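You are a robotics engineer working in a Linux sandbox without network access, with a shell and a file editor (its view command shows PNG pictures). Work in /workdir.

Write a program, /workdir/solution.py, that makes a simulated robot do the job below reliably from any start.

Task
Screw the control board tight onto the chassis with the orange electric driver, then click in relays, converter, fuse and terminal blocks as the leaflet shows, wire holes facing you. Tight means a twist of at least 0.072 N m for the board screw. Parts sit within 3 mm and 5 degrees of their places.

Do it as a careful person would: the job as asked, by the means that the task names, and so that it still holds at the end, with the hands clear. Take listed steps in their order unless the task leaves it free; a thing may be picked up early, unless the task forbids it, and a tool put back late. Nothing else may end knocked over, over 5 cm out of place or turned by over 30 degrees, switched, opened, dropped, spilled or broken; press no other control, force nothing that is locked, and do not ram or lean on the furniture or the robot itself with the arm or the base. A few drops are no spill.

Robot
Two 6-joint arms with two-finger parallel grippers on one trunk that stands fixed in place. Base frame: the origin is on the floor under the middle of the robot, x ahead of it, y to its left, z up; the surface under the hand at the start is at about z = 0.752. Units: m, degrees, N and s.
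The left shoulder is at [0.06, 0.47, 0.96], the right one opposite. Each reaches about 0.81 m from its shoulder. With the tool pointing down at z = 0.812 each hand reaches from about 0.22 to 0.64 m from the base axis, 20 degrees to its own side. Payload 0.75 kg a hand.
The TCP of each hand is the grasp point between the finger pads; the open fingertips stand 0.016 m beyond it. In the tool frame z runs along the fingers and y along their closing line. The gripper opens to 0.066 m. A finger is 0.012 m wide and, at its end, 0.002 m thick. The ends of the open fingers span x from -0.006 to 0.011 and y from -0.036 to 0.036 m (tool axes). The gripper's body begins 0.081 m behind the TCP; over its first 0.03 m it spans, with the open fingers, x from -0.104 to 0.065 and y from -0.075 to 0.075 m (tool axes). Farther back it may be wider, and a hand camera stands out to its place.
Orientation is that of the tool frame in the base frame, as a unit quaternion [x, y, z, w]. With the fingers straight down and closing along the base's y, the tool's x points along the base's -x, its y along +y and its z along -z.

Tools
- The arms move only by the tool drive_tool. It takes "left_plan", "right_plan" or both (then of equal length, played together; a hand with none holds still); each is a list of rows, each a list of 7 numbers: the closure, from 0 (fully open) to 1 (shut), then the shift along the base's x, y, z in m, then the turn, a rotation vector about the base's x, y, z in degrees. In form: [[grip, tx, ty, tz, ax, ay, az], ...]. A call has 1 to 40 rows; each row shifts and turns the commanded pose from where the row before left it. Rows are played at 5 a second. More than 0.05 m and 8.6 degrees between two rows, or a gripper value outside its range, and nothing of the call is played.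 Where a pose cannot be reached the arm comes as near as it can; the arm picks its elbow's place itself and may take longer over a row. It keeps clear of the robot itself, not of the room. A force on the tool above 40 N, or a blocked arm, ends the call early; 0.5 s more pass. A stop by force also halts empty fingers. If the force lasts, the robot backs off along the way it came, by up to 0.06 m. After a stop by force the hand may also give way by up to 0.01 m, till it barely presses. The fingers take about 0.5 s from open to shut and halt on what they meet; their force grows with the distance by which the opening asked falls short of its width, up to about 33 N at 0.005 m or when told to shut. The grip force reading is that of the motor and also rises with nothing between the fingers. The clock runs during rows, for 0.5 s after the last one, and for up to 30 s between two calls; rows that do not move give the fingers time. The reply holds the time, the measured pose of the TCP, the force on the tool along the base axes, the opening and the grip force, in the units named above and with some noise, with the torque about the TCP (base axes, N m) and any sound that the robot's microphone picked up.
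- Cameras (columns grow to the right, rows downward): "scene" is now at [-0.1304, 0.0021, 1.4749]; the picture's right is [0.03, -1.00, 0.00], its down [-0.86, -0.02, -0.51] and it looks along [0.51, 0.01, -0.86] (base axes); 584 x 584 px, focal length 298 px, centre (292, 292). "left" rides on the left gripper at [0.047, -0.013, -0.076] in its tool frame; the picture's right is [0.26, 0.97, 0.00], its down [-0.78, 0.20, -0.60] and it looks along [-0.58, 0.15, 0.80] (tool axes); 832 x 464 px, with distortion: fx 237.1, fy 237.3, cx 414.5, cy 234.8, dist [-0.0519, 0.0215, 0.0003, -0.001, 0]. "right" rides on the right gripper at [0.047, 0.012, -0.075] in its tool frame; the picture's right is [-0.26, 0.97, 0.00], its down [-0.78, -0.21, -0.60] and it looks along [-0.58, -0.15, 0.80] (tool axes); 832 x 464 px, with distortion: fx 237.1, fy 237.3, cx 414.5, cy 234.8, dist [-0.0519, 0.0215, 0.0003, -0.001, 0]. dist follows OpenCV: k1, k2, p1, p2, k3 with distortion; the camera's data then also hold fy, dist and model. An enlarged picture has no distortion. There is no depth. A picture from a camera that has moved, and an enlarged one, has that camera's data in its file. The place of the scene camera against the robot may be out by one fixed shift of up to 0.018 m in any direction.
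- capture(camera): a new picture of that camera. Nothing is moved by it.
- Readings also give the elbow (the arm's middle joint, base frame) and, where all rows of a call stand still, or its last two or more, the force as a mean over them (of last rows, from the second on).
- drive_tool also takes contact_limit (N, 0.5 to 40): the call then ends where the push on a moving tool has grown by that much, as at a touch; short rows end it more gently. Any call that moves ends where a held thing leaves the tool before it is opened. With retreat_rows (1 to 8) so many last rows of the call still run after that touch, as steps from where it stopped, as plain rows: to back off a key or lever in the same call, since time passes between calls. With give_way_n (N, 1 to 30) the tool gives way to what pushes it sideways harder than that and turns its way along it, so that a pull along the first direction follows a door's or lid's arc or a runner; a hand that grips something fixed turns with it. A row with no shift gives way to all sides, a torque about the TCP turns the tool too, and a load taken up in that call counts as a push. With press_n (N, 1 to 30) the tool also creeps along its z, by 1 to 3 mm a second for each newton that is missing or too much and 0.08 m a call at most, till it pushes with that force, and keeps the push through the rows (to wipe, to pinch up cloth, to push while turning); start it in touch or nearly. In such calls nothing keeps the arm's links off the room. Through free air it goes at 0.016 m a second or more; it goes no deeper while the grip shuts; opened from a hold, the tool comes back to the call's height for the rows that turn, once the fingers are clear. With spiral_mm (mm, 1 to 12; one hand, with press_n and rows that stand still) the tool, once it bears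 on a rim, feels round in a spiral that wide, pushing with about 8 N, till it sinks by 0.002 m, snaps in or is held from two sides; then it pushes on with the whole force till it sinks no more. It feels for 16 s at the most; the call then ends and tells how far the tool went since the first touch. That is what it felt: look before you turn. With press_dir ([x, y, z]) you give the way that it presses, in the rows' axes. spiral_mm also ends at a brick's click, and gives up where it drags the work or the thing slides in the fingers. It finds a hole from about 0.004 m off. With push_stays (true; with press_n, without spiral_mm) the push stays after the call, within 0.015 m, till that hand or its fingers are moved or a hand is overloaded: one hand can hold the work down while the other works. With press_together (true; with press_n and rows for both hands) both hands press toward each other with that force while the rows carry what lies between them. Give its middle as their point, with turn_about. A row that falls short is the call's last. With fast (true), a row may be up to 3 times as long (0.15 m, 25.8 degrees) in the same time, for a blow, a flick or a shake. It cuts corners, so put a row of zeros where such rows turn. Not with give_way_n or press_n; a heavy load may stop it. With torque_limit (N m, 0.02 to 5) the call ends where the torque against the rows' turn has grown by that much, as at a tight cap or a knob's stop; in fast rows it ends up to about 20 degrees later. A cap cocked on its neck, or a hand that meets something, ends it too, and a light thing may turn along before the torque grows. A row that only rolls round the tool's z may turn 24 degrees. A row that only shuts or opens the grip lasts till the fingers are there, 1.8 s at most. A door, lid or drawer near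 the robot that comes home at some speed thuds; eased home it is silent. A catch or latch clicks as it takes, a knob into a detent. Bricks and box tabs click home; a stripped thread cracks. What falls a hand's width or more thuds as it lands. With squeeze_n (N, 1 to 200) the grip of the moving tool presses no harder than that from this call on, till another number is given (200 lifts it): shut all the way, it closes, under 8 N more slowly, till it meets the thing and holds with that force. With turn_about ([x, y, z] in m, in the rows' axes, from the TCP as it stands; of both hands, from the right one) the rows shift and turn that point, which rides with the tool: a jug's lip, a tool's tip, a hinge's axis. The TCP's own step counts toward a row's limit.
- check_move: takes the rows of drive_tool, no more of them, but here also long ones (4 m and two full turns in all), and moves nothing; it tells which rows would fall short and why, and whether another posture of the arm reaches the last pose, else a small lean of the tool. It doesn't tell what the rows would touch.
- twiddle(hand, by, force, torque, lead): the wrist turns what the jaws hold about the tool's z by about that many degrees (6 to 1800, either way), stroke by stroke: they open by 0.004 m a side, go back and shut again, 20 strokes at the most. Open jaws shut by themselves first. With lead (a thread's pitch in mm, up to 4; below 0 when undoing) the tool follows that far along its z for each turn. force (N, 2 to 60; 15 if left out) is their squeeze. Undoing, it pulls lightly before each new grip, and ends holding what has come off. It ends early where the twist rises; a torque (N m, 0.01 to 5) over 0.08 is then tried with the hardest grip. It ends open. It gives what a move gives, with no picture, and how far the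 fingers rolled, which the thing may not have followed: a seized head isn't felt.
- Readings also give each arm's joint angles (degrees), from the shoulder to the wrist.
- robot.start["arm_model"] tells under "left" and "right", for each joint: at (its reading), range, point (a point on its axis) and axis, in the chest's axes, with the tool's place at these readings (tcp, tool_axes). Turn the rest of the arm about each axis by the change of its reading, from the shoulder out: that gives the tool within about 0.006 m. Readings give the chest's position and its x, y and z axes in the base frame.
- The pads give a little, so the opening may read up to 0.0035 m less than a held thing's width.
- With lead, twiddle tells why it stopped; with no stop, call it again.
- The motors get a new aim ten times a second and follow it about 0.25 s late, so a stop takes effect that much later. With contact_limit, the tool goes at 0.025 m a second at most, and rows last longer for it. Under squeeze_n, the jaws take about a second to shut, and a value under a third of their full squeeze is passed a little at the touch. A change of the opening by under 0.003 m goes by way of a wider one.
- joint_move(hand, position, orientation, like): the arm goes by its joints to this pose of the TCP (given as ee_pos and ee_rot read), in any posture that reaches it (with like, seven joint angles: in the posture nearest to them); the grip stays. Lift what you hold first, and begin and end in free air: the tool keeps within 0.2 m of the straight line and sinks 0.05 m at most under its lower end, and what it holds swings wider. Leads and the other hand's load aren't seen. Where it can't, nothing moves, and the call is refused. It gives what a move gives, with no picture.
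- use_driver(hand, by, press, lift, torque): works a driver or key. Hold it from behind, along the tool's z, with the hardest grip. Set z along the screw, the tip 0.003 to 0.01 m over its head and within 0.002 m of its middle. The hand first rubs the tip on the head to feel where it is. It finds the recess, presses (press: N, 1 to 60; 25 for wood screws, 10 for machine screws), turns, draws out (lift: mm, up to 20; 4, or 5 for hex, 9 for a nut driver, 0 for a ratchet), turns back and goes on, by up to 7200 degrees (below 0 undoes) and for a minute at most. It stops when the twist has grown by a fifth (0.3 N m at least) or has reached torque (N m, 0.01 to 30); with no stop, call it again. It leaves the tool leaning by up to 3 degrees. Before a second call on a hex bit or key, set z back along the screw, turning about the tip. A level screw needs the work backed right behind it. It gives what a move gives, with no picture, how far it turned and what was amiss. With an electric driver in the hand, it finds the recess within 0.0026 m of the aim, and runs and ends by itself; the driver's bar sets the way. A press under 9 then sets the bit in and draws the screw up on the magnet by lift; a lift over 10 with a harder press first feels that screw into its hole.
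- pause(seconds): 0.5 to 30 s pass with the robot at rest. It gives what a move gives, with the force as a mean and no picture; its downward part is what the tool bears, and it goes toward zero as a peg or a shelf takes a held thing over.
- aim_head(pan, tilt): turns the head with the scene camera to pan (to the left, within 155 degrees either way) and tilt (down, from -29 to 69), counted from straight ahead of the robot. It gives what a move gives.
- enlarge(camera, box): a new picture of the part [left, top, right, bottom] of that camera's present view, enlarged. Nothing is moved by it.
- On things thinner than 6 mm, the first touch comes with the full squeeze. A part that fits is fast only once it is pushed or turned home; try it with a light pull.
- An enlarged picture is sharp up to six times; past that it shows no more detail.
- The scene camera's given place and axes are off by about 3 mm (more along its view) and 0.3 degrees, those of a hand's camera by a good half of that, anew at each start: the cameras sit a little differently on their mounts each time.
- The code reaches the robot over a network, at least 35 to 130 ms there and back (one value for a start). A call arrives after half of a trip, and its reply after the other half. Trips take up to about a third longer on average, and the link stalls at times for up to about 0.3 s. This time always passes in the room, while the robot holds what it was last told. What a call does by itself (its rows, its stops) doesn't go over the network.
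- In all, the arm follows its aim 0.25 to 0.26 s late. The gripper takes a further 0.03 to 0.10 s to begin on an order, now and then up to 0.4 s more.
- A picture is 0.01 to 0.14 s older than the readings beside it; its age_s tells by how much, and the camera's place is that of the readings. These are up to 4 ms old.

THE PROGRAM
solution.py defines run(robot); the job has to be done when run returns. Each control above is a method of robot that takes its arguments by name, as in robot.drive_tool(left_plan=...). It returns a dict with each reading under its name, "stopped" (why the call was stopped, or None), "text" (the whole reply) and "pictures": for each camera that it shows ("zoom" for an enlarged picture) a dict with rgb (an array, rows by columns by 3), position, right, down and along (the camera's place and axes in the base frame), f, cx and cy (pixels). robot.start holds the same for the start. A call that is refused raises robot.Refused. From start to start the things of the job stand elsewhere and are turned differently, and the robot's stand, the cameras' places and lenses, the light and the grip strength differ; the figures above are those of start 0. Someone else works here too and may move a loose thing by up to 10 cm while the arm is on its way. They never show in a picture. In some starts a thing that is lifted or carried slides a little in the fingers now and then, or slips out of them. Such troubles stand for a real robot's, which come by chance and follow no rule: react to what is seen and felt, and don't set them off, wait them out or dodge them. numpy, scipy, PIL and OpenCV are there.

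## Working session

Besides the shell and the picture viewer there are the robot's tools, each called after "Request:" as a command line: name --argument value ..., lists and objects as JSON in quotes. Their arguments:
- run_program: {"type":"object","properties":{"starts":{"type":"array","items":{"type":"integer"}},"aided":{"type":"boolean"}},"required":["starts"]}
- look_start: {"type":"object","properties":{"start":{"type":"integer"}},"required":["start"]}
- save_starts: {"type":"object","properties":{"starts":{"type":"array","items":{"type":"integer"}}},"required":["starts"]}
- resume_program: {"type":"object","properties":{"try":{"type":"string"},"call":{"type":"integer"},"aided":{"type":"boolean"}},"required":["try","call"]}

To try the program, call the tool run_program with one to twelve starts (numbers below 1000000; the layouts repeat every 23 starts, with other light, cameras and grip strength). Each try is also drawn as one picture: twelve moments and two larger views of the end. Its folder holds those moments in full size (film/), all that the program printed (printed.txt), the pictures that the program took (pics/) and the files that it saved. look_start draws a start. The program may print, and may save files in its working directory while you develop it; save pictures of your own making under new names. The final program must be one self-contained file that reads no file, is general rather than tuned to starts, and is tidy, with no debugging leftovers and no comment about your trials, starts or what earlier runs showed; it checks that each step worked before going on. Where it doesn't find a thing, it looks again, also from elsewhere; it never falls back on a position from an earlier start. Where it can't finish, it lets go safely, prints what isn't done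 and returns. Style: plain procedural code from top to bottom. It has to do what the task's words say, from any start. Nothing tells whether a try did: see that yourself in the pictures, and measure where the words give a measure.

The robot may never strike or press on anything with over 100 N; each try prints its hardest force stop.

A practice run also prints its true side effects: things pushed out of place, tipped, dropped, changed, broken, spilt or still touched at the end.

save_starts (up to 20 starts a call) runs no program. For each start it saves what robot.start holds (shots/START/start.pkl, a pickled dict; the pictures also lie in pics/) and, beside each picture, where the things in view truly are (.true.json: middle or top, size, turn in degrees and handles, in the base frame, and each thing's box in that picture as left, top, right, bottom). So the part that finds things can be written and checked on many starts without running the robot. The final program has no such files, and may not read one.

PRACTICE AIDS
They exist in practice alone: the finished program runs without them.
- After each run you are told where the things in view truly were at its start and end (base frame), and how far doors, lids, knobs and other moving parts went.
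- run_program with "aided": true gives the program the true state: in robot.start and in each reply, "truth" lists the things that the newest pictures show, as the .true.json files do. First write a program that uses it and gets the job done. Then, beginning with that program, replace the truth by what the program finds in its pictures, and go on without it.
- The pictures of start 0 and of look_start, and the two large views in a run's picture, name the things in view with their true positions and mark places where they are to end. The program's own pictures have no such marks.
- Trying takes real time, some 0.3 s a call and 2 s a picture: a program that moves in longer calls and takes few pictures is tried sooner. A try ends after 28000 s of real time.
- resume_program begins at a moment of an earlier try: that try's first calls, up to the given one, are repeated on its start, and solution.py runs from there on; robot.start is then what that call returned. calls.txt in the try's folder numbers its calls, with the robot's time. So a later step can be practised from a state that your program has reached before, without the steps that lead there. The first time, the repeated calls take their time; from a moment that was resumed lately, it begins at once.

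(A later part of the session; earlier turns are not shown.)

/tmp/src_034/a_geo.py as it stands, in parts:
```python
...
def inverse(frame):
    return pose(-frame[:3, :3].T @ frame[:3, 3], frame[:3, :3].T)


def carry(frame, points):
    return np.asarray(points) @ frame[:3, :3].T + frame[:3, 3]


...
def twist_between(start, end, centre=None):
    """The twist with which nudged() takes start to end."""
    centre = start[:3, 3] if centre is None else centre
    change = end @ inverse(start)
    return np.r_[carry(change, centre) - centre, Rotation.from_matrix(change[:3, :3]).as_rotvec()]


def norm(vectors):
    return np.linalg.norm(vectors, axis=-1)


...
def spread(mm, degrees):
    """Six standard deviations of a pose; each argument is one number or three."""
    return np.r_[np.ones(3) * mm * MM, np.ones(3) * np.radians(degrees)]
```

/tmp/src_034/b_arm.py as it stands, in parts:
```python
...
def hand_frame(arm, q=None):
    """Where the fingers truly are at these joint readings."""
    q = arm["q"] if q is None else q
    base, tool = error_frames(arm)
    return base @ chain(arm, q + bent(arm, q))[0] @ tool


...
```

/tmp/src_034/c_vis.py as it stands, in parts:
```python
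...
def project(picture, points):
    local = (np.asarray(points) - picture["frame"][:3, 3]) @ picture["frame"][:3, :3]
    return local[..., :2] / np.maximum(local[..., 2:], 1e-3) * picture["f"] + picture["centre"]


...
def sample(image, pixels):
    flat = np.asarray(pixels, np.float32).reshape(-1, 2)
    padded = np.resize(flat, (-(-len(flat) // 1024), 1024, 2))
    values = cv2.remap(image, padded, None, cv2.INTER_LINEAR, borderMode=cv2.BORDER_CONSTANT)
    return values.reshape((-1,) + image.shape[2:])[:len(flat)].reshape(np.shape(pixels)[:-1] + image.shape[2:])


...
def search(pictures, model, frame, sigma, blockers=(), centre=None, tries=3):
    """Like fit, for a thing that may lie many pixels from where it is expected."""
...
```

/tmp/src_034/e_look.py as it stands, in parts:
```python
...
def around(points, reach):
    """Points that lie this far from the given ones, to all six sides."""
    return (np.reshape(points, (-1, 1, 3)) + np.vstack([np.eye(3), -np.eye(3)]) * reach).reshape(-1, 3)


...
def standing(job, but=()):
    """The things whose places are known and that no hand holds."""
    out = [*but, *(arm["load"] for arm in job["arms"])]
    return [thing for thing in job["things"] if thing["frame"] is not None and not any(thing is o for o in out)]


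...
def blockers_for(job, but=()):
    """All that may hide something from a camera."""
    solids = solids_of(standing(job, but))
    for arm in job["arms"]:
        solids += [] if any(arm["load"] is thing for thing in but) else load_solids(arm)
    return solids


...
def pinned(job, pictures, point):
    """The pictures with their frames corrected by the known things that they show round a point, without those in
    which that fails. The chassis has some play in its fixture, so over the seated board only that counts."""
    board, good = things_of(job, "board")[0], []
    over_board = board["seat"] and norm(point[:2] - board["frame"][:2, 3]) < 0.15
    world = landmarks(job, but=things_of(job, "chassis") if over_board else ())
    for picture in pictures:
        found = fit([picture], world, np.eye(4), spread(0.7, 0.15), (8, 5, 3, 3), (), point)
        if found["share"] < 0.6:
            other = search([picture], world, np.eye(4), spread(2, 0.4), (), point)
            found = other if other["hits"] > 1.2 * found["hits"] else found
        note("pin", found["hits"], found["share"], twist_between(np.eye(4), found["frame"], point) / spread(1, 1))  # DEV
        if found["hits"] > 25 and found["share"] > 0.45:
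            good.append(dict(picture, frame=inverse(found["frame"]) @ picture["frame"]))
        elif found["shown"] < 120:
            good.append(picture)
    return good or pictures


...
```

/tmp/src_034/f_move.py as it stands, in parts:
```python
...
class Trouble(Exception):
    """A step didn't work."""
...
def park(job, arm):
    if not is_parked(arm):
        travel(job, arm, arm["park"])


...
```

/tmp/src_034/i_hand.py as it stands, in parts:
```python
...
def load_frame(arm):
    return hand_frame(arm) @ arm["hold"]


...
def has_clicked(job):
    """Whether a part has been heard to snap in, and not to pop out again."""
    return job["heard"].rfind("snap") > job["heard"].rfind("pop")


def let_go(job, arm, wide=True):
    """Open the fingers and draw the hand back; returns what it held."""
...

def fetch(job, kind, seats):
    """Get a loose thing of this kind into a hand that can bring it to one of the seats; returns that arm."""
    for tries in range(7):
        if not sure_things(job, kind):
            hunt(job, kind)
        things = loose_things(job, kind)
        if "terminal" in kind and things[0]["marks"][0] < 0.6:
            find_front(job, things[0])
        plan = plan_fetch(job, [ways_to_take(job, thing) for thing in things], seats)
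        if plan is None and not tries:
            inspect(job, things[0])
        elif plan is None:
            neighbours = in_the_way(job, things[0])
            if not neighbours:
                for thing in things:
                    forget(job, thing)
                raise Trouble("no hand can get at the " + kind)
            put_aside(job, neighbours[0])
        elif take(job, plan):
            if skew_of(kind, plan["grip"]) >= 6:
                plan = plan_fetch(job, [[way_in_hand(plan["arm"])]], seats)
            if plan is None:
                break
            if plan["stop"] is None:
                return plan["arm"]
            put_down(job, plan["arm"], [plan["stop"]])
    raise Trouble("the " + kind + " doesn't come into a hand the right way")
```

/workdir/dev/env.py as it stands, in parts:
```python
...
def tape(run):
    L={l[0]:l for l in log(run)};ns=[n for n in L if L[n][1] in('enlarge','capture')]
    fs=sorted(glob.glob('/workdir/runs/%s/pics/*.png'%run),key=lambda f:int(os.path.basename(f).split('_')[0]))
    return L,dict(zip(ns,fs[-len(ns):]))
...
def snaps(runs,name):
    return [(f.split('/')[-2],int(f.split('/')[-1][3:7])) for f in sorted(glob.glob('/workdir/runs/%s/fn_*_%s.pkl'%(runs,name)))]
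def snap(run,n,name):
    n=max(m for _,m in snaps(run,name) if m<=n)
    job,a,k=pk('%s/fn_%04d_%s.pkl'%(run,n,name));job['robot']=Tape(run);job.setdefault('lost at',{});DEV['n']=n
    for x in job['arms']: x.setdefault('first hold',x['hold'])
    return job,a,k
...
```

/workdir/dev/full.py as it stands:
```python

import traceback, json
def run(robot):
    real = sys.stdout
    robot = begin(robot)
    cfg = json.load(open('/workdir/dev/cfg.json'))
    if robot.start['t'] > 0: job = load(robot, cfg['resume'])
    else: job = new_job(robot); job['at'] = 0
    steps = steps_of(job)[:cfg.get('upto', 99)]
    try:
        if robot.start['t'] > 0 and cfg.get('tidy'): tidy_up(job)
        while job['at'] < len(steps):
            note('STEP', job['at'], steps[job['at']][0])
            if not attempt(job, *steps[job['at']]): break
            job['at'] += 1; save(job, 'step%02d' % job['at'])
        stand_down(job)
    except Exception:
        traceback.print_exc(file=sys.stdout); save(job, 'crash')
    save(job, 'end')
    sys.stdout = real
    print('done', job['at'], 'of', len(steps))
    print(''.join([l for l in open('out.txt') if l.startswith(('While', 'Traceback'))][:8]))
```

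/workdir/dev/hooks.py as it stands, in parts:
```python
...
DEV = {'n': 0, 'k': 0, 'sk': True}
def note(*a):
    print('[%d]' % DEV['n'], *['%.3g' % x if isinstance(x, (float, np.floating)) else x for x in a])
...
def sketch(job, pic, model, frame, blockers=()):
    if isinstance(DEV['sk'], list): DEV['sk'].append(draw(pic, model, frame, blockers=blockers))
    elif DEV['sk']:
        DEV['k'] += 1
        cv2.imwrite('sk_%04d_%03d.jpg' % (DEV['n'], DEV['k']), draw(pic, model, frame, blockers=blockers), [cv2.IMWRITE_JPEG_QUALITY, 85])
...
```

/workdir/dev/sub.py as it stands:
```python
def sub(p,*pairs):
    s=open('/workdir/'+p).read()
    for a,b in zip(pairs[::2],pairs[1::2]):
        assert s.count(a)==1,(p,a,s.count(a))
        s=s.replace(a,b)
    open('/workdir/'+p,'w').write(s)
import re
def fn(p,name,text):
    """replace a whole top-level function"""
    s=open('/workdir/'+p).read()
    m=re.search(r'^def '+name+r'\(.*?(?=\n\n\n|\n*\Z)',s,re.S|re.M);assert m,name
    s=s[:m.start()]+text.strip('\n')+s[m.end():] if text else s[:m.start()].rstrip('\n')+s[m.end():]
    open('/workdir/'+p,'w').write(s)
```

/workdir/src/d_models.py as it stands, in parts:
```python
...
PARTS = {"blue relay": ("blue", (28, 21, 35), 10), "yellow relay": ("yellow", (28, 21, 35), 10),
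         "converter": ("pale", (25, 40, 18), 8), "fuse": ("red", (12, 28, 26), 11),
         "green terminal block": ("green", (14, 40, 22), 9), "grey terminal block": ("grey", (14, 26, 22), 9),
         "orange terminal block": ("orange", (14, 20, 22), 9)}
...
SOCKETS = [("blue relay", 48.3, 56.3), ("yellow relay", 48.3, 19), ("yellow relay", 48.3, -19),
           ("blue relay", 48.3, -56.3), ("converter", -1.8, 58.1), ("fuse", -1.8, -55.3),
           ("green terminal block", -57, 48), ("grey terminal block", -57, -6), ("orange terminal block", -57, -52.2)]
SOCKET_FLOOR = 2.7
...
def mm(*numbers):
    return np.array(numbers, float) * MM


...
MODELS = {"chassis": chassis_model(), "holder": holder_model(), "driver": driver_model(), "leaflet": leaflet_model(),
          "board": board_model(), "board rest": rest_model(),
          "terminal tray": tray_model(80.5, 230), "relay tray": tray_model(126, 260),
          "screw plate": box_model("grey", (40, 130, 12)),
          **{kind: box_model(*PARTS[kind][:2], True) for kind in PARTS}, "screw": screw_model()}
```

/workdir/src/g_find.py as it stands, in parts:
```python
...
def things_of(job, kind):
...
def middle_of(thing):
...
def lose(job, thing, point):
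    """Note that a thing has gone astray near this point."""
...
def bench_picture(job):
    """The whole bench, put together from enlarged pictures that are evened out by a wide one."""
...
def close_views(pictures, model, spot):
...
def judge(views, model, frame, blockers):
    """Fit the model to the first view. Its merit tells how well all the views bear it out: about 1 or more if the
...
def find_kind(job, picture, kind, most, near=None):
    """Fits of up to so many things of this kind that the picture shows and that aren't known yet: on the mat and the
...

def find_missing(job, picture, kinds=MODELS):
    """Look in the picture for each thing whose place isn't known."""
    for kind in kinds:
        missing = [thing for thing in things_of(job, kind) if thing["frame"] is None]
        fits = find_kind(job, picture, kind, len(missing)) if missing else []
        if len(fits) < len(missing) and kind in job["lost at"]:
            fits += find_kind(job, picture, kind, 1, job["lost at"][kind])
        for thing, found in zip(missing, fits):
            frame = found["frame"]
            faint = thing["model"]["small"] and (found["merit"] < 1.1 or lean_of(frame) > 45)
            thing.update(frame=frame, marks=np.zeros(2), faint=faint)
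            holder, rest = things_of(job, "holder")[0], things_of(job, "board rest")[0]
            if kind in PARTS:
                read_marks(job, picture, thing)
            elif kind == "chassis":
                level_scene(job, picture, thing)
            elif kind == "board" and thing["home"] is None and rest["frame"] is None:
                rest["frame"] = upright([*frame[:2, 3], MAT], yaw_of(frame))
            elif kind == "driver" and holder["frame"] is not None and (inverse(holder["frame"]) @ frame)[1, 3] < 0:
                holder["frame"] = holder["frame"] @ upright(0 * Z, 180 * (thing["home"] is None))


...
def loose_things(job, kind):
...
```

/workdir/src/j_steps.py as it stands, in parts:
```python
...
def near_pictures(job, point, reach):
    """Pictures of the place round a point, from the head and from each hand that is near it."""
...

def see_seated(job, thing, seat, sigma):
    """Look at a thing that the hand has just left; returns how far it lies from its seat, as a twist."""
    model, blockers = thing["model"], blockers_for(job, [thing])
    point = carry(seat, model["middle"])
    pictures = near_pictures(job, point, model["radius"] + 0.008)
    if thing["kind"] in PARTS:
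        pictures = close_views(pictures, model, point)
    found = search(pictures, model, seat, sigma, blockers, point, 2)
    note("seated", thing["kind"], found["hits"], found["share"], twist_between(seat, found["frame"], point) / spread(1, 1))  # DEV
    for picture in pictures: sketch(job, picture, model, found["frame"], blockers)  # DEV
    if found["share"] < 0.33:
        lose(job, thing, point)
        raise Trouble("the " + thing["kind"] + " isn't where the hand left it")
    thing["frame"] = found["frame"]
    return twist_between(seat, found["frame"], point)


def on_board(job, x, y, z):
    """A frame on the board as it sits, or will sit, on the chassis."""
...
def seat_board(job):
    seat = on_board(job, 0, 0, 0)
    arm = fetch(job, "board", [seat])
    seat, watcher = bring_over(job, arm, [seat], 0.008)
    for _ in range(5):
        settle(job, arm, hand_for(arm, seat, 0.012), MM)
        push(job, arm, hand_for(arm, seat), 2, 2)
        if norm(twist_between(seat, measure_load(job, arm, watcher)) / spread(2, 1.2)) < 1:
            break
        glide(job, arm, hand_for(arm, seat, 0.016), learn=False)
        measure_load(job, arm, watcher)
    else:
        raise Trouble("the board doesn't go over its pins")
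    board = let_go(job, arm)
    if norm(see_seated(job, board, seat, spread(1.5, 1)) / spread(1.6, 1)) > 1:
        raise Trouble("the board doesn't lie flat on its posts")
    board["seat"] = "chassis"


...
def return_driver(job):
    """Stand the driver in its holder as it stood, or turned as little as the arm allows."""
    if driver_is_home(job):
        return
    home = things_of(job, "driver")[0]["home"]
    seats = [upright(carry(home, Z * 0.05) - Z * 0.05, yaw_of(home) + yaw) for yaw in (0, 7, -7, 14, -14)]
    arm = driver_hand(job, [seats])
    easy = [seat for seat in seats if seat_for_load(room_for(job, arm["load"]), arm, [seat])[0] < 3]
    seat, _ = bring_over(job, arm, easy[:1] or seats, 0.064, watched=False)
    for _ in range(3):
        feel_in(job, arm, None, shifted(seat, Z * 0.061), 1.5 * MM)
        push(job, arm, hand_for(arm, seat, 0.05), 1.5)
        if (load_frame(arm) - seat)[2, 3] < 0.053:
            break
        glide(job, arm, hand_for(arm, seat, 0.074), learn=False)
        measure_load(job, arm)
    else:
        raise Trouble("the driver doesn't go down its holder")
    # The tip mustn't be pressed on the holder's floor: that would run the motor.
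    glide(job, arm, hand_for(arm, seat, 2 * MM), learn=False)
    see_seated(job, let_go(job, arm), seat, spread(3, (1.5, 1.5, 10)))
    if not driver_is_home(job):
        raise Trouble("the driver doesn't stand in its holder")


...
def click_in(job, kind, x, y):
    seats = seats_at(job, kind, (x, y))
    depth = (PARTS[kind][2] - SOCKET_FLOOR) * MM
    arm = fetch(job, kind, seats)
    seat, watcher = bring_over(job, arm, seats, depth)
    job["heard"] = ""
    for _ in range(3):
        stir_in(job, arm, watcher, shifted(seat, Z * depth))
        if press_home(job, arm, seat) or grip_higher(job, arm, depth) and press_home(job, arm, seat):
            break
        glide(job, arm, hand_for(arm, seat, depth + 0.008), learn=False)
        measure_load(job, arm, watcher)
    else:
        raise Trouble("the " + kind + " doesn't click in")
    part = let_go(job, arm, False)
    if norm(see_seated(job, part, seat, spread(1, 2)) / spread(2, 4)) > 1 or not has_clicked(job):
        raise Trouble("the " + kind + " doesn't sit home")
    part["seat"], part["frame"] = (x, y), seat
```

```bash
cd /workdir && python3 - <<'EOF'
import sys; sys.path.insert(0,'dev')
from sub import *
sub('src/e_look.py','''    """The pictures with their frames corrected by the known things that they show round a point, without those in
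    which that fails. The chassis has some play in its fixture, so over the seated board only that counts."""
    board, good = things_of(job, "board")[0], []
''','''    """The pictures with their frames corrected by the known things that they show round a point; those in which that
    fails count only if no other shows the point. The chassis has some play in its fixture, so over the seated board it
    is left out."""
    board, good, poor = things_of(job, "board")[0], [], []
''','''        elif found["shown"] < 120:
            good.append(picture)
    return good or pictures
''','''        else:
            (good if found["shown"] < 120 else poor).append(picture)
    shown = any(np.mean(sample(picture["free"], project(picture, around(point, 0.008)))) > 128 for picture in good)
    return good if shown else good + poor
''')
fn('src/j_steps.py','see_seated','''def see_seated(job, thing, seat, sigma, leeway):
    """Look at a thing that the hand has just left, if need be once more with the arms out of the way; tells whether it
    lies within the leeway of its seat."""
    model, blockers, seen = thing["model"], blockers_for(job, [thing]), False
    point = carry(seat, model["middle"])
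    for arms in ([], job["arms"]):
        for arm in sorted(arms, key=lambda arm: -norm(hand_frame(arm)[:3, 3] - point)):
            park(job, arm)
        pictures = near_pictures(job, point, model["radius"] + 0.008)
        if thing["kind"] in PARTS:
            pictures = close_views(pictures, model, point)
        found = search(pictures, model, seat, sigma, blockers, point, 2)
        note("seated", thing["kind"], found["hits"], found["share"], twist_between(seat, found["frame"], point) / spread(1, 1))  # DEV
        for picture in pictures: sketch(job, picture, model, found["frame"], blockers)  # DEV
        if found["share"] > 0.33:
            thing["frame"], seen = found["frame"], True
            if norm(twist_between(seat, found["frame"], point) / leeway) < 1:
                return True
    if not seen:
        lose(job, thing, point)
        raise Trouble("the " + thing["kind"] + " isn't where the hand left it")
    return False
''')
sub('src/j_steps.py','''    if norm(see_seated(job, board, seat, spread(1.5, 1)) / spread(1.6, 1)) > 1:
''','''    if not see_seated(job, board, seat, spread(1.5, 1), spread(1.6, 1)):
''','''    see_seated(job, let_go(job, arm), seat, spread(3, (1.5, 1.5, 10)))
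''','''    see_seated(job, let_go(job, arm), seat, spread(3, (1.5, 1.5, 10)), spread(15, 24))
''','''    if norm(see_seated(job, part, seat, spread(1, 2)) / spread(2, 4)) > 1 or not has_clicked(job):
''','''    if not see_seated(job, part, seat, spread(1, 2), spread(2.4, 4.5)) or not has_clicked(job):
''')
sub('src/g_find.py','''def find_missing(job, picture, kinds=MODELS):
''','''def find_in_sockets(job, picture, kind):
    """Fits of parts of this kind that stand in those of their sockets that should be empty."""
    model, blockers, fits = MODELS[kind], blockers_for(job), []
    known = [middle_of(thing) for thing in standing(job) if thing["kind"] == kind]
    for frame in [on_board(job, x, y, SOCKET_FLOOR + 2) for other, x, y in SOCKETS if other == kind]:
        middle = carry(frame, model["middle"])
        if all(norm(middle - point) > 0.02 for point in known):
            views = close_views([picture], model, middle)
            start = search(views, model, frame, spread((1, 1, 2.5), 2), blockers, middle)
            fits.append(judge(views, model, start["frame"], blockers))
            note("socket", kind, fits[-1]["hits"], fits[-1]["share"], fits[-1]["merit"], twist_between(frame, fits[-1]["frame"], middle) / spread(1, 1))  # DEV
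    return [found for found in fits if found["merit"] > 1.1 and found["share"] > 0.6]


def find_missing(job, picture, kinds=MODELS):
''','''        fits = find_kind(job, picture, kind, len(missing)) if missing else []
        if len(fits) < len(missing) and kind in job["lost at"]:
''','''        fits = find_in_sockets(job, picture, kind) if missing and kind in job["lost at"] else []
        if len(fits) < len(missing):
            fits += find_kind(job, picture, kind, len(missing) - len(fits))
        if len(fits) < len(missing) and kind in job["lost at"]:
''')
sub('src/i_hand.py','''    """Get a loose thing of this kind into a hand that can bring it to one of the seats; returns that arm."""
''','''    """Get a loose thing of this kind, first of all one that lies on the board, into a hand that can bring it to one of
    the seats; returns that arm."""
''','''        things = loose_things(job, kind)
        if "terminal"''','''        things = loose_things(job, kind)
        things = [thing for thing in things if lies_on_board(job, thing)] or things
        if "terminal"''','''def fetch(job, kind, seats):
''','''def lies_on_board(job, thing):
    return np.all(np.abs(carry(inverse(on_board(job, 0, 0, 0)), middle_of(thing))[:2]) < mm(75, 110))


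def fetch(job, kind, seats):
''')
EOF
cat > dev/sock.py <<'EOF'
"""find_in_sockets on the later surveys: filled and empty sockets"""
exec(open('/workdir/dev/env.py').read())
R={}
for pat in sys.argv[1:]:
  for run,n in snaps(pat,'survey'):
    job,a,k=snap(run,n,'survey')
    if not things_of(job,'board')[0]['seat']: continue
    L=tape(run)[0];DEV['n']=min(m for m in L if m>n and L[m][1]=='capture')-1
    pic=bench_picture(job)
    for kind in PARTS:
        seated=[t for t in things_of(job,kind) if t['seat']];old=[t['frame'] for t in seated]
        for t in seated: t['frame']=None
        o=io.StringIO()
        with contextlib.redirect_stdout(o): find_in_sockets(job,pic,kind)
        for t,f in zip(seated,old): t['frame']=f
        ls=o.getvalue().strip().split('\n');S=[(x,y) for kk,x,y in SOCKETS if kk==kind]
        if len(ls)==len(S) and ls[0]:
            for l,s in zip(ls,S): R.setdefault((kind,any(t['seat']==s for t in seated)),[]).append([float(v) for v in l.split(kind)[1].split()[:3]])
for k,v in sorted(R.items()): print(k,len(v),'share',np.percentile(np.array(v)[:,1],[0,10,50,90,100]),'merit',np.percentile(np.array(v)[:,2],[0,10,50,90,100]))
EOF
python3 dev/sock.py '03[0126]_*' '028*'; python3 - <<'EOF'
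exec(open('/workdir/dev/env.py').read())
job,a,k=snap('036_start144',522,'see_seated');print(see_seated(job,*a,spread(2.4,4.5)))
EOF
```

```text
('blue relay', False) 69 share [0.18 0.21 0.24 0.28 0.3 ] merit [0.28 0.3  0.33 0.37 0.39]
('blue relay', True) 19 share [0.81 0.88 1.   1.   1.  ] merit [1.68 1.7  1.79 1.84 1.87]
('converter', False) 41 share [0.26 0.3  0.39 0.54 0.59] merit [0.26 0.31 0.4  0.52 0.56]
('converter', True) 3 share [0.97 0.98 1.   1.   1.  ] merit [1.81 1.82 1.85 1.85 1.85]
('fuse', False) 41 share [0.48 0.58 0.68 0.77 0.84] merit [0.53 0.61 0.69 0.77 0.82]
('fuse', True) 2 share [1. 1. 1. 1. 1.] merit [1.71 1.71 1.71 1.71 1.71]
('green terminal block', False) 42 share [0.44 0.47 0.54 0.63 0.68] merit [0.56 0.83 1.02 1.21 1.27]
('green terminal block', True) 2 share [0.81 0.81 0.81 0.81 0.81] merit [1.31 1.31 1.31 1.31 1.31]
('grey terminal block', False) 42 share [0.37 0.49 0.54 0.65 0.7 ] merit [0.49 0.78 0.98 1.03 1.18]
('grey terminal block', True) 2 share [0.86 0.86 0.86 0.86 0.86] merit [1.38 1.38 1.38 1.38 1.38]
('orange terminal block', False) 44 share [0.27 0.4  0.49 0.59 0.66] merit [0.38 0.76 0.89 1.04 1.26]
('yellow relay', False) 73 share [0.29 0.33 0.46 0.64 0.9 ] merit [0.37 0.41 0.52 0.68 1.72]
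('yellow relay', True) 13 share [0.72 0.75 0.81 0.92 1.  ] merit [1.55 1.58 1.65 1.75 1.8 ]
[522] pin 262 0.834 [-0.02  0.38 -0.43  0.04 -0.22  0.06]
[522] pin 52 0.369 [-0.11  0.37  0.04 -0.02 -0.1   0.09]
[522] seated yellow relay 34 1 [-0.26  0.56 -0.04  0.1  -0.11 -0.01]
True
```

```bash
cd /workdir && python3 - <<'EOF'
import sys; sys.path.insert(0,'dev')
from sub import *
sub('src/g_find.py','''if found["merit"] > 1.1 and found["share"] > 0.6]''','''if found["merit"] * found["share"] > 0.97]''')
EOF
sed -n 260,340p src/f_move.py
cat > dev/faults.py <<'EOF'

FAULT = {'rng': None, 'plan': None, 'now': None}
_travel, _play, _steps_of = travel, play, steps_of
def steps_of(job):
    rng = FAULT['rng'] = np.random.default_rng(int(abs(job['robot'].start['left_ee_pos'][0] * 1e4) + abs(job['robot'].start['right_ee_pos'][1] * 1e7)))
    ks = rng.choice(list(PARTS), 3, replace=False)
    FAULT['plan'] = {'screw': rng.choice([0.1, 0.5, 1.0]), ks[0]: 1.0, ks[1]: rng.uniform(0.4, 0.9), ks[2]: rng.uniform(0.0, 0.4)}
    note('faults', FAULT['plan'])
    return _steps_of(job)
def travel(job, arm, *a, **k):
    if arm['load'] and arm['load']['kind'] in FAULT['plan']: FAULT['now'] = FAULT['plan'].pop(arm['load']['kind'])
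    return _travel(job, arm, *a, **k)
def play(job, arm, aims, grips=None, **o):
    if FAULT['now'] is not None and arm['load']:
        k = max(1, int(FAULT['now'] * len(aims))); share = FAULT['now']; FAULT['now'] = None
        _play(job, arm, list(aims[:k]))
        print('While DROP', arm['load']['kind'], round(share, 2), load_frame(arm)[:3, 3], DEV['n'])
        _play(job, arm, [arm['aim']] * 4, [1 - (arm['width'] + 0.004) / 0.066] * 4)
        _play(job, arm, [arm['aim']], [1.0])
        aims = list(aims[k - 1:]); grips = None
    return _play(job, arm, aims, grips, **o)
EOF
sed -i "s/\[:8\]))/[:22]))/" dev/full.py; ./build.sh dev/full.py dev/faults.py
```

```text
def travel(job, arm, goal, opening=0.066):
    """Move through free air to a posture; the other arm makes way if it has to. Empty fingers go to the opening."""
    if not arm["in step"]:
        get_in_step(job, arm)
    if not arm["load"]:
        arm["grip"], arm["opening"] = 1 - opening / 0.066, max(opening, arm["opening"])
    other = other_arm(job, arm)
    movable = not other["load"] and not is_parked(other) and goal is not arm["park"]
    crowded = movable and clearance(arm, goal, present_shape(arm), packed(arm_solids(other))) < 0.025
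    route = None if crowded else find_route(job, arm, goal)
    if route is None and movable:
        park(job, other)
        route = find_route(job, arm, goal)
    if route is None:
        raise Trouble("there is no free way for the " + arm["name"] + " arm")
    way = np.tanh((route[-1] - route[-2]) / 0.05)
    aims = [arm["aim"]] + [q - lag(arm, q, 0) for q in route[1:-1]] + [goal - lag(arm, goal, way)]
    rows = paced(arm, aims, 0.13 if burden(arm) else 0.2)
    check_free(arm, play(job, arm, rows + rows[-1:]))
    if not arm["in step"]:
        # Rows may end where the wrist is straight; a move by the joints gets past that.
        rows = rows[np.abs(rows - arm["q"]).max(1).argmin() + 2:] + rows[-1:]
        get_in_step(job, arm, rows[0])
        check_free(arm, play(job, arm, rows))
    if np.abs(arm["q"] - goal).max() > 10:
        raise Trouble("the " + arm["name"] + " arm doesn't get to where it is sent")


def is_parked(arm):
    return np.abs(arm["q"] - arm["park"]).max() < 5


def park(job, arm):
    if not is_parked(arm):
        travel(job, arm, arm["park"])


def pointing(arm, point, tilt=0, spin=0):
    """A tool frame at the point: fingers down, tilted away from the shoulder, camera on the shoulder's side."""
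    out = point - arm["shoulder"]
    return pose(point, turn(Z, np.degrees(np.arctan2(out[1], out[0])) + spin) @ turn(Y, 180 - tilt))


def sees(arm, q, points, blockers):
    """Whether the hand's camera has a clear view of the points in this posture."""
    hand = hand_frame(arm, q)
    camera = hand @ arm["mount"]
    local = carry(inverse(camera), points)
    framed = np.all(np.abs(local[:, :2]) < local[:, 2:] * [0.8, 0.6]) and local[:, 2].max() < 0.42
    return framed and not hidden(camera[:3, 3], points, blockers + placed(finger_solids(0.066), hand)).any()


def viewpoint(job, arm, point, reach, slopes, spins=(0, 25, -25, 50, -50), suits=None):
    """A posture in which the camera has the point between the open fingers, looking down by one of the slopes."""
    shape, obstacles = hand_shape(arm, 0.066), obstacles_for(job, arm)
    eye = arm["mount"][:3, 3]
    for slope in slopes:
        for spin in spins:
            for distance in (reach, 1.3 * reach):
                frame = pointing(arm, point, 66 - slope, spin) @ pose(-eye - unit(Z * 0.03 - eye) * distance)
                q = joints_for(arm, frame, spare=1)
                if q is not None and abs(q[4]) > 12 and clearance(arm, q, shape, obstacles) > 0.028:
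                    if suits is None or suits(q):
                        return q
    return None
```

Request:
run_program --starts '[144,151,152,153,154,155,156,157]' --aided true

```text
start 144: the program ran to its end; ended at 486 s after 408 calls; force stops 0; side effects: none; picture: runs/037_start144/film.png
truly, at the start (base frame, m): control board middle [0.465, 0.232, 0.775], turned -97.0 degrees; board screw middle [0.364, -0.508, 0.75], turned 18.0 degrees; board screw middle [0.405, -0.221, 0.75], turned 98.0 degrees; board screw middle [0.36, -0.195, 0.75], turned -163.0 degrees; board screw middle [0.394, -0.13, 0.75], turned 165.0 degrees; blue relay middle [0.658, 0.322, 0.761], turned -52.0 degrees; yellow relay middle [0.382, -0.035, 0.757], turned 12.0 degrees; yellow relay middle [0.653, 0.243, 0.761], turned -70.0 degrees; blue relay middle [0.609, 0.379, 0.761], turned 96.0 degrees; white converter middle [0.509, 0.414, 0.749], turned 179.0 degrees; red fuse carrier middle [0.673, 0.171, 0.757], turned -134.0 degrees; grey terminal block middle [0.546, -0.56, 0.751], turned 161.0 degrees; green terminal block middle [0.434, -0.425, 0.751], turned 116.0 degrees; orange terminal block middle [0.451, -0.245, 0.751], turned -78.0 degrees; control chassis middle [0.53, -0.05, 0.765], turned -90.0 degrees; electric cross screwdriver middle [0.674, -0.337, 0.899], turned -90.0 degrees
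truly, at the end (base frame, m): control board middle [0.53, -0.05, 0.785], turned -90.0 degrees; board screw middle [0.467, 0.05, 0.77], turned -175.0 degrees; board screw middle [0.593, 0.05, 0.77], turned -105.0 degrees; board screw middle [0.586, 0.027, 0.775], turned 52.0 degrees; blue relay middle [0.658, 0.322, 0.761], turned -52.0 degrees; yellow relay middle [0.382, -0.035, 0.757], turned 12.0 degrees; yellow relay middle [0.653, 0.243, 0.761], turned -70.0 degrees; blue relay middle [0.609, 0.379, 0.761], turned 96.0 degrees; white converter middle [0.509, 0.414, 0.749], turned 179.0 degrees; red fuse carrier middle [0.673, 0.171, 0.757], turned -134.0 degrees; grey terminal block middle [0.546, -0.56, 0.751], turned 161.0 degrees; green terminal block middle [0.434, -0.425, 0.751], turned 116.0 degrees; orange terminal block middle [0.451, -0.245, 0.751], turned -78.0 degrees
truly, parts that move: way bar (green end pushed in: it drives in; red: o slides from -5 (shut) to 5 (open) mm: 5 at the start, 5 to 5 on the way, 5 at the end; electric cross screwdriver shaft turns from 0 (shut) to 360 (open) degrees: -0 at the start, -0 to -0 on the way, -0 at the end
done 8 of 23
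While DROP screw 1.0 [0.58 0.05 0.79] 78
While trying to set a screw at (63, 100): the screw has left the left hand
While trying to set a screw at (-63, -100): no hand can get at the screw
While trying to set a screw at (-63, -100): no hand can get at the screw
While trying to set a screw at (-63, -100): no hand can get at the screw
While trying to set a screw at (-63, -100): no screw is to be seen
While trying to set a screw at (-63, -100): no hand can get at the screw
While trying to set a screw at (-63, -100): no hand can get at the screw

start 151: the program ran to its end; ended at 584 s after 491 calls; force stops 0; side effects: none; picture: runs/037_start151/film.png
truly, at the start (base frame, m): control board middle [0.366, 0.451, 0.775], turned -89.0 degrees; board screw middle [0.508, -0.283, 0.75], turned -148.0 degrees; board screw middle [0.403, -0.325, 0.754], turned -98.0 degrees; board screw middle [0.26, -0.236, 0.75], turned -155.0 degrees; board screw middle [0.316, -0.058, 0.75], turned 85.0 degrees; blue relay middle [0.556, 0.61, 0.757], turned 140.0 degrees; yellow relay middle [0.554, 0.454, 0.761], turned 160.0 degrees; yellow relay middle [0.567, 0.401, 0.761], turned 172.0 degrees; blue relay middle [0.485, 0.59, 0.757], turned 26.0 degrees; white converter middle [0.552, 0.338, 0.753], turned 99.0 degrees; red fuse carrier middle [0.658, 0.455, 0.753], turned 102.0 degrees; grey terminal block middle [0.321, -0.272, 0.751], turned -141.0 degrees; green terminal block middle [0.493, -0.183, 0.751], turned -129.0 degrees; orange terminal block middle [0.487, -0.355, 0.751], turned 156.0 degrees; control chassis middle [0.43, 0.1, 0.765], turned -90.0 degrees; electric cross screwdriver middle [0.574, -0.188, 0.899], turned -90.0 degrees
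truly, at the end (base frame, m): control board middle [0.43, 0.1, 0.785], turned -90.0 degrees; board screw middle [0.367, 0.2, 0.77], turned -80.0 degrees; board screw middle [0.493, 0.2, 0.77], turned -45.0 degrees; board screw middle [0.452, 0.093, 0.775], turned -32.0 degrees; blue relay middle [0.556, 0.61, 0.757], turned 140.0 degrees; yellow relay middle [0.555, 0.452, 0.761], turned 161.0 degrees; yellow relay middle [0.568, 0.399, 0.761], turned 172.0 degrees; blue relay middle [0.485, 0.59, 0.757], turned 26.0 degrees; white converter middle [0.553, 0.336, 0.753], turned 99.0 degrees; red fuse carrier middle [0.658, 0.455, 0.753], turned 102.0 degrees; grey terminal block middle [0.321, -0.272, 0.751], turned -141.0 degrees; green terminal block middle [0.493, -0.183, 0.751], turned -129.0 degrees; orange terminal block middle [0.487, -0.355, 0.751], turned 156.0 degrees; board rest middle [0.366, 0.451, 0.75], turned -89.0 degrees
truly, parts that move: way bar (green end pushed in: it drives in; red: o slides from -5 (shut) to 5 (open) mm: 5 at the start, 5 to 5 on the way, 5 at the end; electric cross screwdriver shaft turns from 0 (shut) to 360 (open) degrees: -0 at the start, -0 to -0 on the way, -0 at the end
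done 8 of 23
While DROP screw 0.5 [0.42 0.07 0.83] 90
While trying to set a screw at (63, 100): the screw has left the left hand
While trying to set a screw at (63, -100): the screw has left the right hand
While trying to set a screw at (-63, -100): the screw isn't where it was seen
While trying to set a screw at (-63, -100): the screw isn't where it was seen
While trying to set a screw at (-63, -100): no hand can get at the screw
While trying to set a screw at (-63, -100): the fingers didn't close on the screw as they should
While trying to set a screw at (-63, -100): the screw isn't where it was seen
While trying to set a screw at (-63, -100): the screw isn't where it was seen

start 152: the program ran to its end; ended at 509 s after 476 calls; force stops 0; side effects: none; picture: runs/037_start152/film.png
truly, at the start (base frame, m): control board middle [0.341, 0.277, 0.775], turned -91.0 degrees; board screw middle [0.263, -0.146, 0.75], turned 38.0 degrees; board screw middle [0.397, -0.524, 0.75], turned 39.0 degrees; board screw middle [0.533, -0.21, 0.75], turned -176.0 degrees; board screw middle [0.419, -0.33, 0.754], turned 74.0 degrees; blue relay middle [0.625, 0.145, 0.757], turned 41.0 degrees; yellow relay middle [0.573, -0.057, 0.757], turned -77.0 degrees; yellow relay middle [0.745, 0.287, 0.757], turned 156.0 degrees; blue relay middle [0.554, 0.29, 0.761], turned 126.0 degrees; white converter middle [0.469, 0.456, 0.749], turned -46.0 degrees; red fuse carrier middle [0.462, 0.122, 0.753], turned 77.0 degrees; grey terminal block middle [0.36, -0.37, 0.751], turned 0.0 degrees; green terminal block middle [0.572, -0.168, 0.751], turned -68.0 degrees; orange terminal block middle [0.345, -0.222, 0.751], turned -115.0 degrees; control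 chassis middle [0.43, -0.05, 0.765], turned -90.0 degrees; relay tray middle [0.52, 0.272, 0.744], turned -90.0 degrees
truly, at the end (base frame, m): control board middle [0.43, -0.05, 0.785], turned -90.0 degrees; board screw middle [0.493, -0.15, 0.77], turned 65.0 degrees; blue relay middle [0.625, 0.145, 0.757], turned 41.0 degrees; yellow relay middle [0.573, -0.057, 0.757], turned -77.0 degrees; yellow relay middle [0.745, 0.287, 0.757], turned 156.0 degrees; blue relay middle [0.554, 0.29, 0.761], turned 126.0 degrees; white converter middle [0.469, 0.456, 0.749], turned -46.0 degrees; red fuse carrier middle [0.462, 0.122, 0.753], turned 77.0 degrees; grey terminal block middle [0.36, -0.37, 0.751], turned 0.0 degrees; green terminal block middle [0.572, -0.168, 0.751], turned -68.0 degrees; orange terminal block middle [0.345, -0.222, 0.751], turned -115.0 degrees; cross screwdriver middle [0.575, -0.424, 0.841], turned -90.0 degrees
truly, parts that move: way bar (green end pushed in: it drives in; red: o slides from -5 (shut) to 5 (open) mm: 5 at the start, 5 to 5 on the way, 5 at the end; electric cross screwdriver shaft turns from 0 (shut) to 360 (open) degrees: -0 at the start, -0 to -0 on the way, -0 at the end
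done 8 of 23
While DROP screw 0.5 [ 0.65 -0.3   1.01] 84
While trying to set a screw at (63, 100): the screw has left the right hand
While trying to set a screw at (-63, -100): no hand can get at the screw
While trying to set a screw at (-63, -100): no hand can get at the screw
While trying to set a screw at (-63, -100): no screw is to be seen
While trying to set a screw at (-63, -100): no hand can get at the screw
While trying to set a screw at (-63, -100): no hand can get at the screw
While trying to set a screw at (-63, -100): no screw is to be seen

start 153: the program ran to its end; ended at 1122 s after 859 calls; force stops 0; side effects: none; picture: runs/037_start153/film.png
truly, at the start (base frame, m): control board middle [0.389, 0.331, 0.775], turned -100.0 degrees; board screw middle [0.359, -0.476, 0.75], turned -147.0 degrees; board screw middle [0.447, -0.268, 0.754], turned 106.0 degrees; board screw middle [0.397, -0.291, 0.75], turned -26.0 degrees; blue relay middle [0.504, 0.502, 0.757], turned -56.0 degrees; yellow relay middle [0.552, 0.23, 0.761], turned -90.0 degrees; yellow relay middle [0.684, 0.338, 0.757], turned -33.0 degrees; blue relay middle [0.605, 0.385, 0.761], turned -167.0 degrees; white converter middle [0.739, 0.386, 0.749], turned 175.0 degrees; red fuse carrier middle [0.619, 0.008, 0.753], turned -127.0 degrees; grey terminal block middle [0.34, -0.135, 0.751], turned 154.0 degrees; green terminal block middle [0.337, -0.381, 0.751], turned -48.0 degrees; orange terminal block middle [0.401, -0.222, 0.751], turned -94.0 degrees; control chassis middle [0.48, 0.0, 0.765], turned -90.0 degrees; electric cross screwdriver middle [0.624, -0.288, 0.899], turned -90.0 degrees; terminal tray middle [0.465, -0.32, 0.744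], turned -90.0 degrees
truly, at the end (base frame, m): control board middle [0.48, 0.0, 0.785], turned -90.0 degrees; board screw middle [0.543, 0.1, 0.766], turned -136.0 degrees; board screw middle [0.543, -0.1, 0.766], turned 31.0 degrees; board screw middle [0.417, 0.1, 0.766], turned -121.0 degrees; blue relay middle [0.528, -0.056, 0.792], turned -90.0 degrees; yellow relay middle [0.528, -0.019, 0.792], turned -90.0 degrees; yellow relay middle [0.528, 0.019, 0.792], turned -91.0 degrees; blue relay middle [0.528, 0.056, 0.792], turned -90.0 degrees; white converter middle [0.478, 0.058, 0.784], turned -90.0 degrees; red fuse carrier middle [0.478, -0.055, 0.787], turned -91.0 degrees; grey terminal block middle [0.423, -0.006, 0.786], turned -90.0 degrees; green terminal block middle [0.423, 0.048, 0.786], turned -90.0 degrees; orange terminal block middle [0.423, -0.052, 0.786], turned -91.0 degrees
truly, parts that move: way bar (green end pushed in: it drives in; red: o slides from -5 (shut) to 5 (open) mm: 5 at the start, 5 to 5 on the way, 5 at the end; electric cross screwdriver shaft turns from 0 (shut) to 360 (open) degrees: -0 at the start, -12809.9 to -0 on the way, -12809.9 at the end
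done 23 of 23
While DROP fuse 1.0 [0.33 0.07 0.76] 53
While trying to fetch out what is hard to reach: the fuse has left the left hand
While DROP screw 1.0 [ 0.32 -0.    0.76] 118
While trying to set a screw at (63, 100): the screw has left the right hand
While DROP grey terminal block 0.77 [ 0.41 -0.02  0.82] 735
While trying to click in the grey terminal block at (-57, -6): the grey terminal block has left the right hand
While DROP orange terminal block 0.22 [ 0.4  -0.22  0.8 ] 811
While trying to click in the orange terminal block at (-57, -52.2): the orange terminal block has left the right hand

start 154: the program ran to its end; ended at 438 s after 349 calls; force stops 0; side effects: none; picture: runs/037_start154/film.png
truly, at the start (base frame, m): control board middle [0.389, 0.288, 0.775], turned -81.0 degrees; board screw middle [0.445, -0.286, 0.754], turned -20.0 degrees; board screw middle [0.318, -0.195, 0.75], turned -44.0 degrees; board screw middle [0.304, -0.084, 0.75], turned -172.0 degrees; blue relay middle [0.424, 0.461, 0.757], turned 113.0 degrees; yellow relay middle [0.612, 0.125, 0.757], turned -172.0 degrees; yellow relay middle [0.708, 0.395, 0.757], turned 157.0 degrees; blue relay middle [0.708, 0.255, 0.757], turned 122.0 degrees; white converter middle [0.568, 0.354, 0.753], turned 142.0 degrees; red fuse carrier middle [0.612, -0.037, 0.753], turned 91.0 degrees; grey terminal block middle [0.42, -0.171, 0.751], turned 32.0 degrees; green terminal block middle [0.543, -0.311, 0.751], turned 169.0 degrees; orange terminal block middle [0.317, -0.369, 0.751], turned -138.0 degrees; relay tray middle [0.577, 0.31, 0.744], turned -89.0 degrees; control chassis middle [0.48, 0.0, 0.765], turned -90.0 degrees; electric cross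 screwdriver middle [0.624, -0.288, 0.899], turned -90.0 degrees
truly, at the end (base frame, m): control board middle [0.481, 0.0, 0.785], turned -90.0 degrees; board screw middle [0.417, 0.1, 0.77], turned -49.0 degrees; board screw middle [0.543, 0.1, 0.77], turned -74.0 degrees; board screw middle [0.39, 0.001, 0.755], turned -172.0 degrees; blue relay middle [0.424, 0.461, 0.757], turned 113.0 degrees; yellow relay middle [0.612, 0.125, 0.757], turned -172.0 degrees; yellow relay middle [0.708, 0.395, 0.757], turned 157.0 degrees; blue relay middle [0.708, 0.255, 0.757], turned 122.0 degrees; white converter middle [0.568, 0.354, 0.753], turned 142.0 degrees; red fuse carrier middle [0.326, -0.135, 0.753], turned 151.0 degrees; grey terminal block middle [0.42, -0.171, 0.751], turned 32.0 degrees; green terminal block middle [0.543, -0.311, 0.751], turned 169.0 degrees; orange terminal block middle [0.317, -0.369, 0.751], turned -138.0 degrees
truly, parts that move: way bar (green end pushed in: it drives in; red: o slides from -5 (shut) to 5 (open) mm: 5 at the start, 5 to 5 on the way, 5 at the end; electric cross screwdriver shaft turns from 0 (shut) to 360 (open) degrees: -0 at the start, -0 to -0 on the way, -0 at the end
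done 8 of 23
While DROP screw 0.5 [ 0.43 -0.01  0.83] 105
While trying to set a screw at (63, 100): the screw has left the left hand
While trying to set a screw at (-63, -100): something is in the way of the right hand
While trying to set a screw at (-63, -100): something is in the way of the right hand
While trying to set a screw at (-63, -100): something is in the way of the right hand
While trying to set a screw at (-63, -100): the screw has left the right hand
While trying to set a screw at (-63, -100): something is in the way of the right hand
While trying to set a screw at (-63, -100): no hand can get at the screw

start 155: the program ran to its end; ended at 1103 s after 813 calls; force stops 0; side effects: none; picture: runs/037_start155/film.png
truly, at the start (base frame, m): control board middle [0.401, 0.355, 0.775], turned -75.0 degrees; board screw middle [0.356, -0.368, 0.75], turned -115.0 degrees; board screw middle [0.541, -0.235, 0.75], turned 124.0 degrees; blue relay middle [0.631, 0.078, 0.757], turned 20.0 degrees; yellow relay middle [0.601, 0.299, 0.761], turned 173.0 degrees; yellow relay middle [0.459, 0.557, 0.757], turned -83.0 degrees; blue relay middle [0.612, 0.55, 0.757], turned 130.0 degrees; white converter middle [0.58, 0.387, 0.753], turned 98.0 degrees; red fuse carrier middle [0.636, 0.18, 0.753], turned -104.0 degrees; grey terminal block middle [0.633, 0.031, 0.751], turned 113.0 degrees; green terminal block middle [0.548, -0.329, 0.751], turned -142.0 degrees; orange terminal block middle [0.315, -0.309, 0.751], turned 104.0 degrees; control chassis middle [0.48, 0.05, 0.765], turned -90.0 degrees; electric cross screwdriver middle [0.624, -0.237, 0.899], turned -90.0 degrees; way bar (green end pushed in: it drives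 in; red: o middle [0.619, -0.237, 0.848], slid to 0.005 (shut -0.005, open 0.005); terminal tray middle [0.456, -0.278, 0.744], turned -93.0 degrees
truly, at the end (base frame, m): control board middle [0.48, 0.051, 0.785], turned -90.0 degrees; blue relay middle [0.528, -0.005, 0.792], turned -90.0 degrees; yellow relay middle [0.528, 0.032, 0.792], turned -90.0 degrees; yellow relay middle [0.528, 0.07, 0.792], turned -90.0 degrees; blue relay middle [0.528, 0.107, 0.792], turned -90.0 degrees; white converter middle [0.478, 0.109, 0.784], turned -90.0 degrees; red fuse carrier middle [0.478, -0.004, 0.787], turned -91.0 degrees; grey terminal block middle [0.423, 0.045, 0.786], turned -90.0 degrees; green terminal block middle [0.423, 0.099, 0.786], turned -90.0 degrees; orange terminal block middle [0.423, -0.001, 0.786], turned -90.0 degrees; board rest middle [0.401, 0.355, 0.75], turned -75.0 degrees
truly, parts that move: way bar (green end pushed in: it drives in; red: o slides from -5 (shut) to 5 (open) mm: 5 at the start, 5 to 5 on the way, 5 at the end; electric cross screwdriver shaft turns from 0 (shut) to 360 (open) degrees: -0 at the start, -15942.9 to -0 on the way, -15942.9 at the end
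done 23 of 23
While DROP grey terminal block 1.0 [0.33 0.14 0.76] 59
While trying to fetch out what is hard to reach: the grey terminal block has left the left hand
While DROP screw 0.5 [ 0.39 -0.16  0.79] 124
While trying to set a screw at (63, 100): the screw has left the right hand
While DROP blue relay 0.77 [0.57 0.19 0.81] 498
While trying to click in the blue relay at (48.3, 56.3): the blue relay has left the left hand
While DROP orange terminal block 0.07 [ 0.31 -0.32  0.79] 771
While trying to click in the orange terminal block at (-57, -52.2): the orange terminal block has left the right hand

start 156: the program ran to its end; ended at 1260 s after 982 calls; force stops 0; side effects: none; picture: runs/037_start156/film.png
truly, at the start (base frame, m): control board middle [0.356, 0.31, 0.775], turned -78.0 degrees; board screw middle [0.539, -0.178, 0.75], turned 35.0 degrees; board screw middle [0.48, -0.265, 0.75], turned 180.0 degrees; board screw middle [0.299, -0.399, 0.75], turned -24.0 degrees; blue relay middle [0.273, 0.139, 0.757], turned 0.0 degrees; yellow relay middle [0.566, 0.247, 0.761], turned 24.0 degrees; yellow relay middle [0.594, 0.503, 0.757], turned 14.0 degrees; blue relay middle [0.707, 0.292, 0.757], turned -68.0 degrees; white converter middle [0.582, 0.093, 0.749], turned -163.0 degrees; red fuse carrier middle [0.609, -0.008, 0.753], turned -74.0 degrees; grey terminal block middle [0.498, -0.33, 0.751], turned -60.0 degrees; green terminal block middle [0.573, -0.104, 0.751], turned 68.0 degrees; orange terminal block middle [0.503, -0.408, 0.751], turned 66.0 degrees; control chassis middle [0.43, 0.0, 0.765], turned -90.0 degrees; relay tray middle [0.542, 0.306, 0.744], turned -94.0 degrees; electric cross screwdriver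 middle [0.574, -0.287, 0.899], turned -90.0 degrees
truly, at the end (base frame, m): control board middle [0.43, 0.0, 0.785], turned -90.0 degrees; board screw middle [0.367, -0.1, 0.766], turned -41.0 degrees; blue relay middle [0.478, 0.055, 0.792], turned -90.0 degrees; yellow relay middle [0.478, 0.018, 0.792], turned -89.0 degrees; yellow relay middle [0.478, -0.02, 0.792], turned -90.0 degrees; blue relay middle [0.478, -0.057, 0.792], turned -91.0 degrees; white converter middle [0.428, 0.058, 0.784], turned -90.0 degrees; red fuse carrier middle [0.428, -0.055, 0.787], turned -90.0 degrees; grey terminal block middle [0.373, -0.006, 0.786], turned -89.0 degrees; green terminal block middle [0.373, 0.048, 0.786], turned -90.0 degrees; orange terminal block middle [0.373, -0.052, 0.786], turned -89.0 degrees
truly, parts that move: way bar (green end pushed in: it drives in; red: o slides from -5 (shut) to 5 (open) mm: 5 at the start, 5 to 5 on the way, 5 at the end; electric cross screwdriver shaft turns from 0 (shut) to 360 (open) degrees: -0 at the start, -10786.8 to -0 on the way, -10786.7 at the end
done 23 of 23
While DROP screw 0.1 [ 0.5  -0.27  0.83] 114
While trying to set a screw at (63, 100): the screw has left the right hand
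While trying to set a screw at (63, -100): the screw doesn't go down its hole
While DROP blue relay 1.0 [0.47 0.06 0.8 ] 542
While trying to click in the blue relay at (48.3, 56.3): the blue relay has left the left hand
While DROP green terminal block 0.35 [ 0.52 -0.07  0.85] 747
While trying to click in the green terminal block at (-57, 48): the green terminal block has left the right hand
While DROP grey terminal block 0.72 [ 0.41 -0.06  0.88] 874
While trying to click in the grey terminal block at (-57, -6): the grey terminal block has left the right hand

start 157: the program ran to its end; ended at 1289 s after 889 calls; force stops 0; side effects: none; picture: runs/037_start157/film.png
truly, at the start (base frame, m): control board middle [0.413, 0.45, 0.775], turned -87.0 degrees; board screw middle [0.354, -0.049, 0.75], turned -52.0 degrees; board screw middle [0.355, -0.016, 0.75], turned -103.0 degrees; board screw middle [0.421, -0.109, 0.75], turned 180.0 degrees; board screw middle [0.571, -0.069, 0.75], turned 171.0 degrees; blue relay middle [0.523, 0.645, 0.757], turned -32.0 degrees; yellow relay middle [0.736, 0.394, 0.757], turned -145.0 degrees; yellow relay middle [0.605, 0.417, 0.761], turned -122.0 degrees; blue relay middle [0.559, 0.511, 0.761], turned -47.0 degrees; white converter middle [0.642, 0.196, 0.749], turned 131.0 degrees; red fuse carrier middle [0.339, 0.17, 0.753], turned -140.0 degrees; grey terminal block middle [0.357, -0.276, 0.751], turned -72.0 degrees; green terminal block middle [0.48, -0.387, 0.751], turned 179.0 degrees; orange terminal block middle [0.546, -0.338, 0.751], turned 41.0 degrees; electric cross screwdriver middle [0.624, -0.188, 0.899], turned -90.0 degrees; control chassis middle [0.48, 0.1, 0.765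], turned -90.0 degrees
truly, at the end (base frame, m): control board middle [0.48, 0.1, 0.785], turned -90.0 degrees; board screw middle [0.417, 0.2, 0.766], turned -176.0 degrees; board screw middle [0.543, 0.2, 0.766], turned -132.0 degrees; board screw middle [0.543, 0.0, 0.766], turned 130.0 degrees; board screw middle [0.417, 0.0, 0.766], turned 20.0 degrees; blue relay middle [0.528, 0.156, 0.792], turned -90.0 degrees; yellow relay middle [0.528, 0.081, 0.792], turned -90.0 degrees; yellow relay middle [0.528, 0.119, 0.792], turned -90.0 degrees; blue relay middle [0.528, 0.044, 0.792], turned -90.0 degrees; white converter middle [0.478, 0.158, 0.784], turned -90.0 degrees; red fuse carrier middle [0.478, 0.045, 0.787], turned -90.0 degrees; grey terminal block middle [0.423, 0.094, 0.786], turned -90.0 degrees; green terminal block middle [0.423, 0.148, 0.786], turned -90.0 degrees; orange terminal block middle [0.423, 0.048, 0.786], turned -90.0 degrees; board rest middle [0.413, 0.45, 0.75], turned -87.0 degrees
truly, parts that move: way bar (green end pushed in: it drives in; red: o slides from -5 (shut) to 5 (open) mm: 5 at the start, 5 to 5 on the way, 5 at the end; electric cross screwdriver shaft turns from 0 (shut) to 360 (open) degrees: -0 at the start, -13846.5 to -0 on the way, -13846.5 at the end
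done 23 of 23
While DROP screw 0.1 [ 0.36 -0.01  0.79] 81
While trying to set a screw at (63, 100): the screw has left the left hand
While DROP green terminal block 0.25 [ 0.51 -0.31  0.88] 639
While trying to click in the green terminal block at (-57, 48): the green terminal block has left the right hand
While DROP grey terminal block 1.0 [0.42 0.09 0.8 ] 714
While trying to click in the grey terminal block at (-57, -6): the grey terminal block has left the right hand
While DROP orange terminal block 0.55 [ 0.43 -0.21  0.8 ] 807
While trying to click in the orange terminal block at (-57, -52.2): the orange terminal block has left the right hand
```

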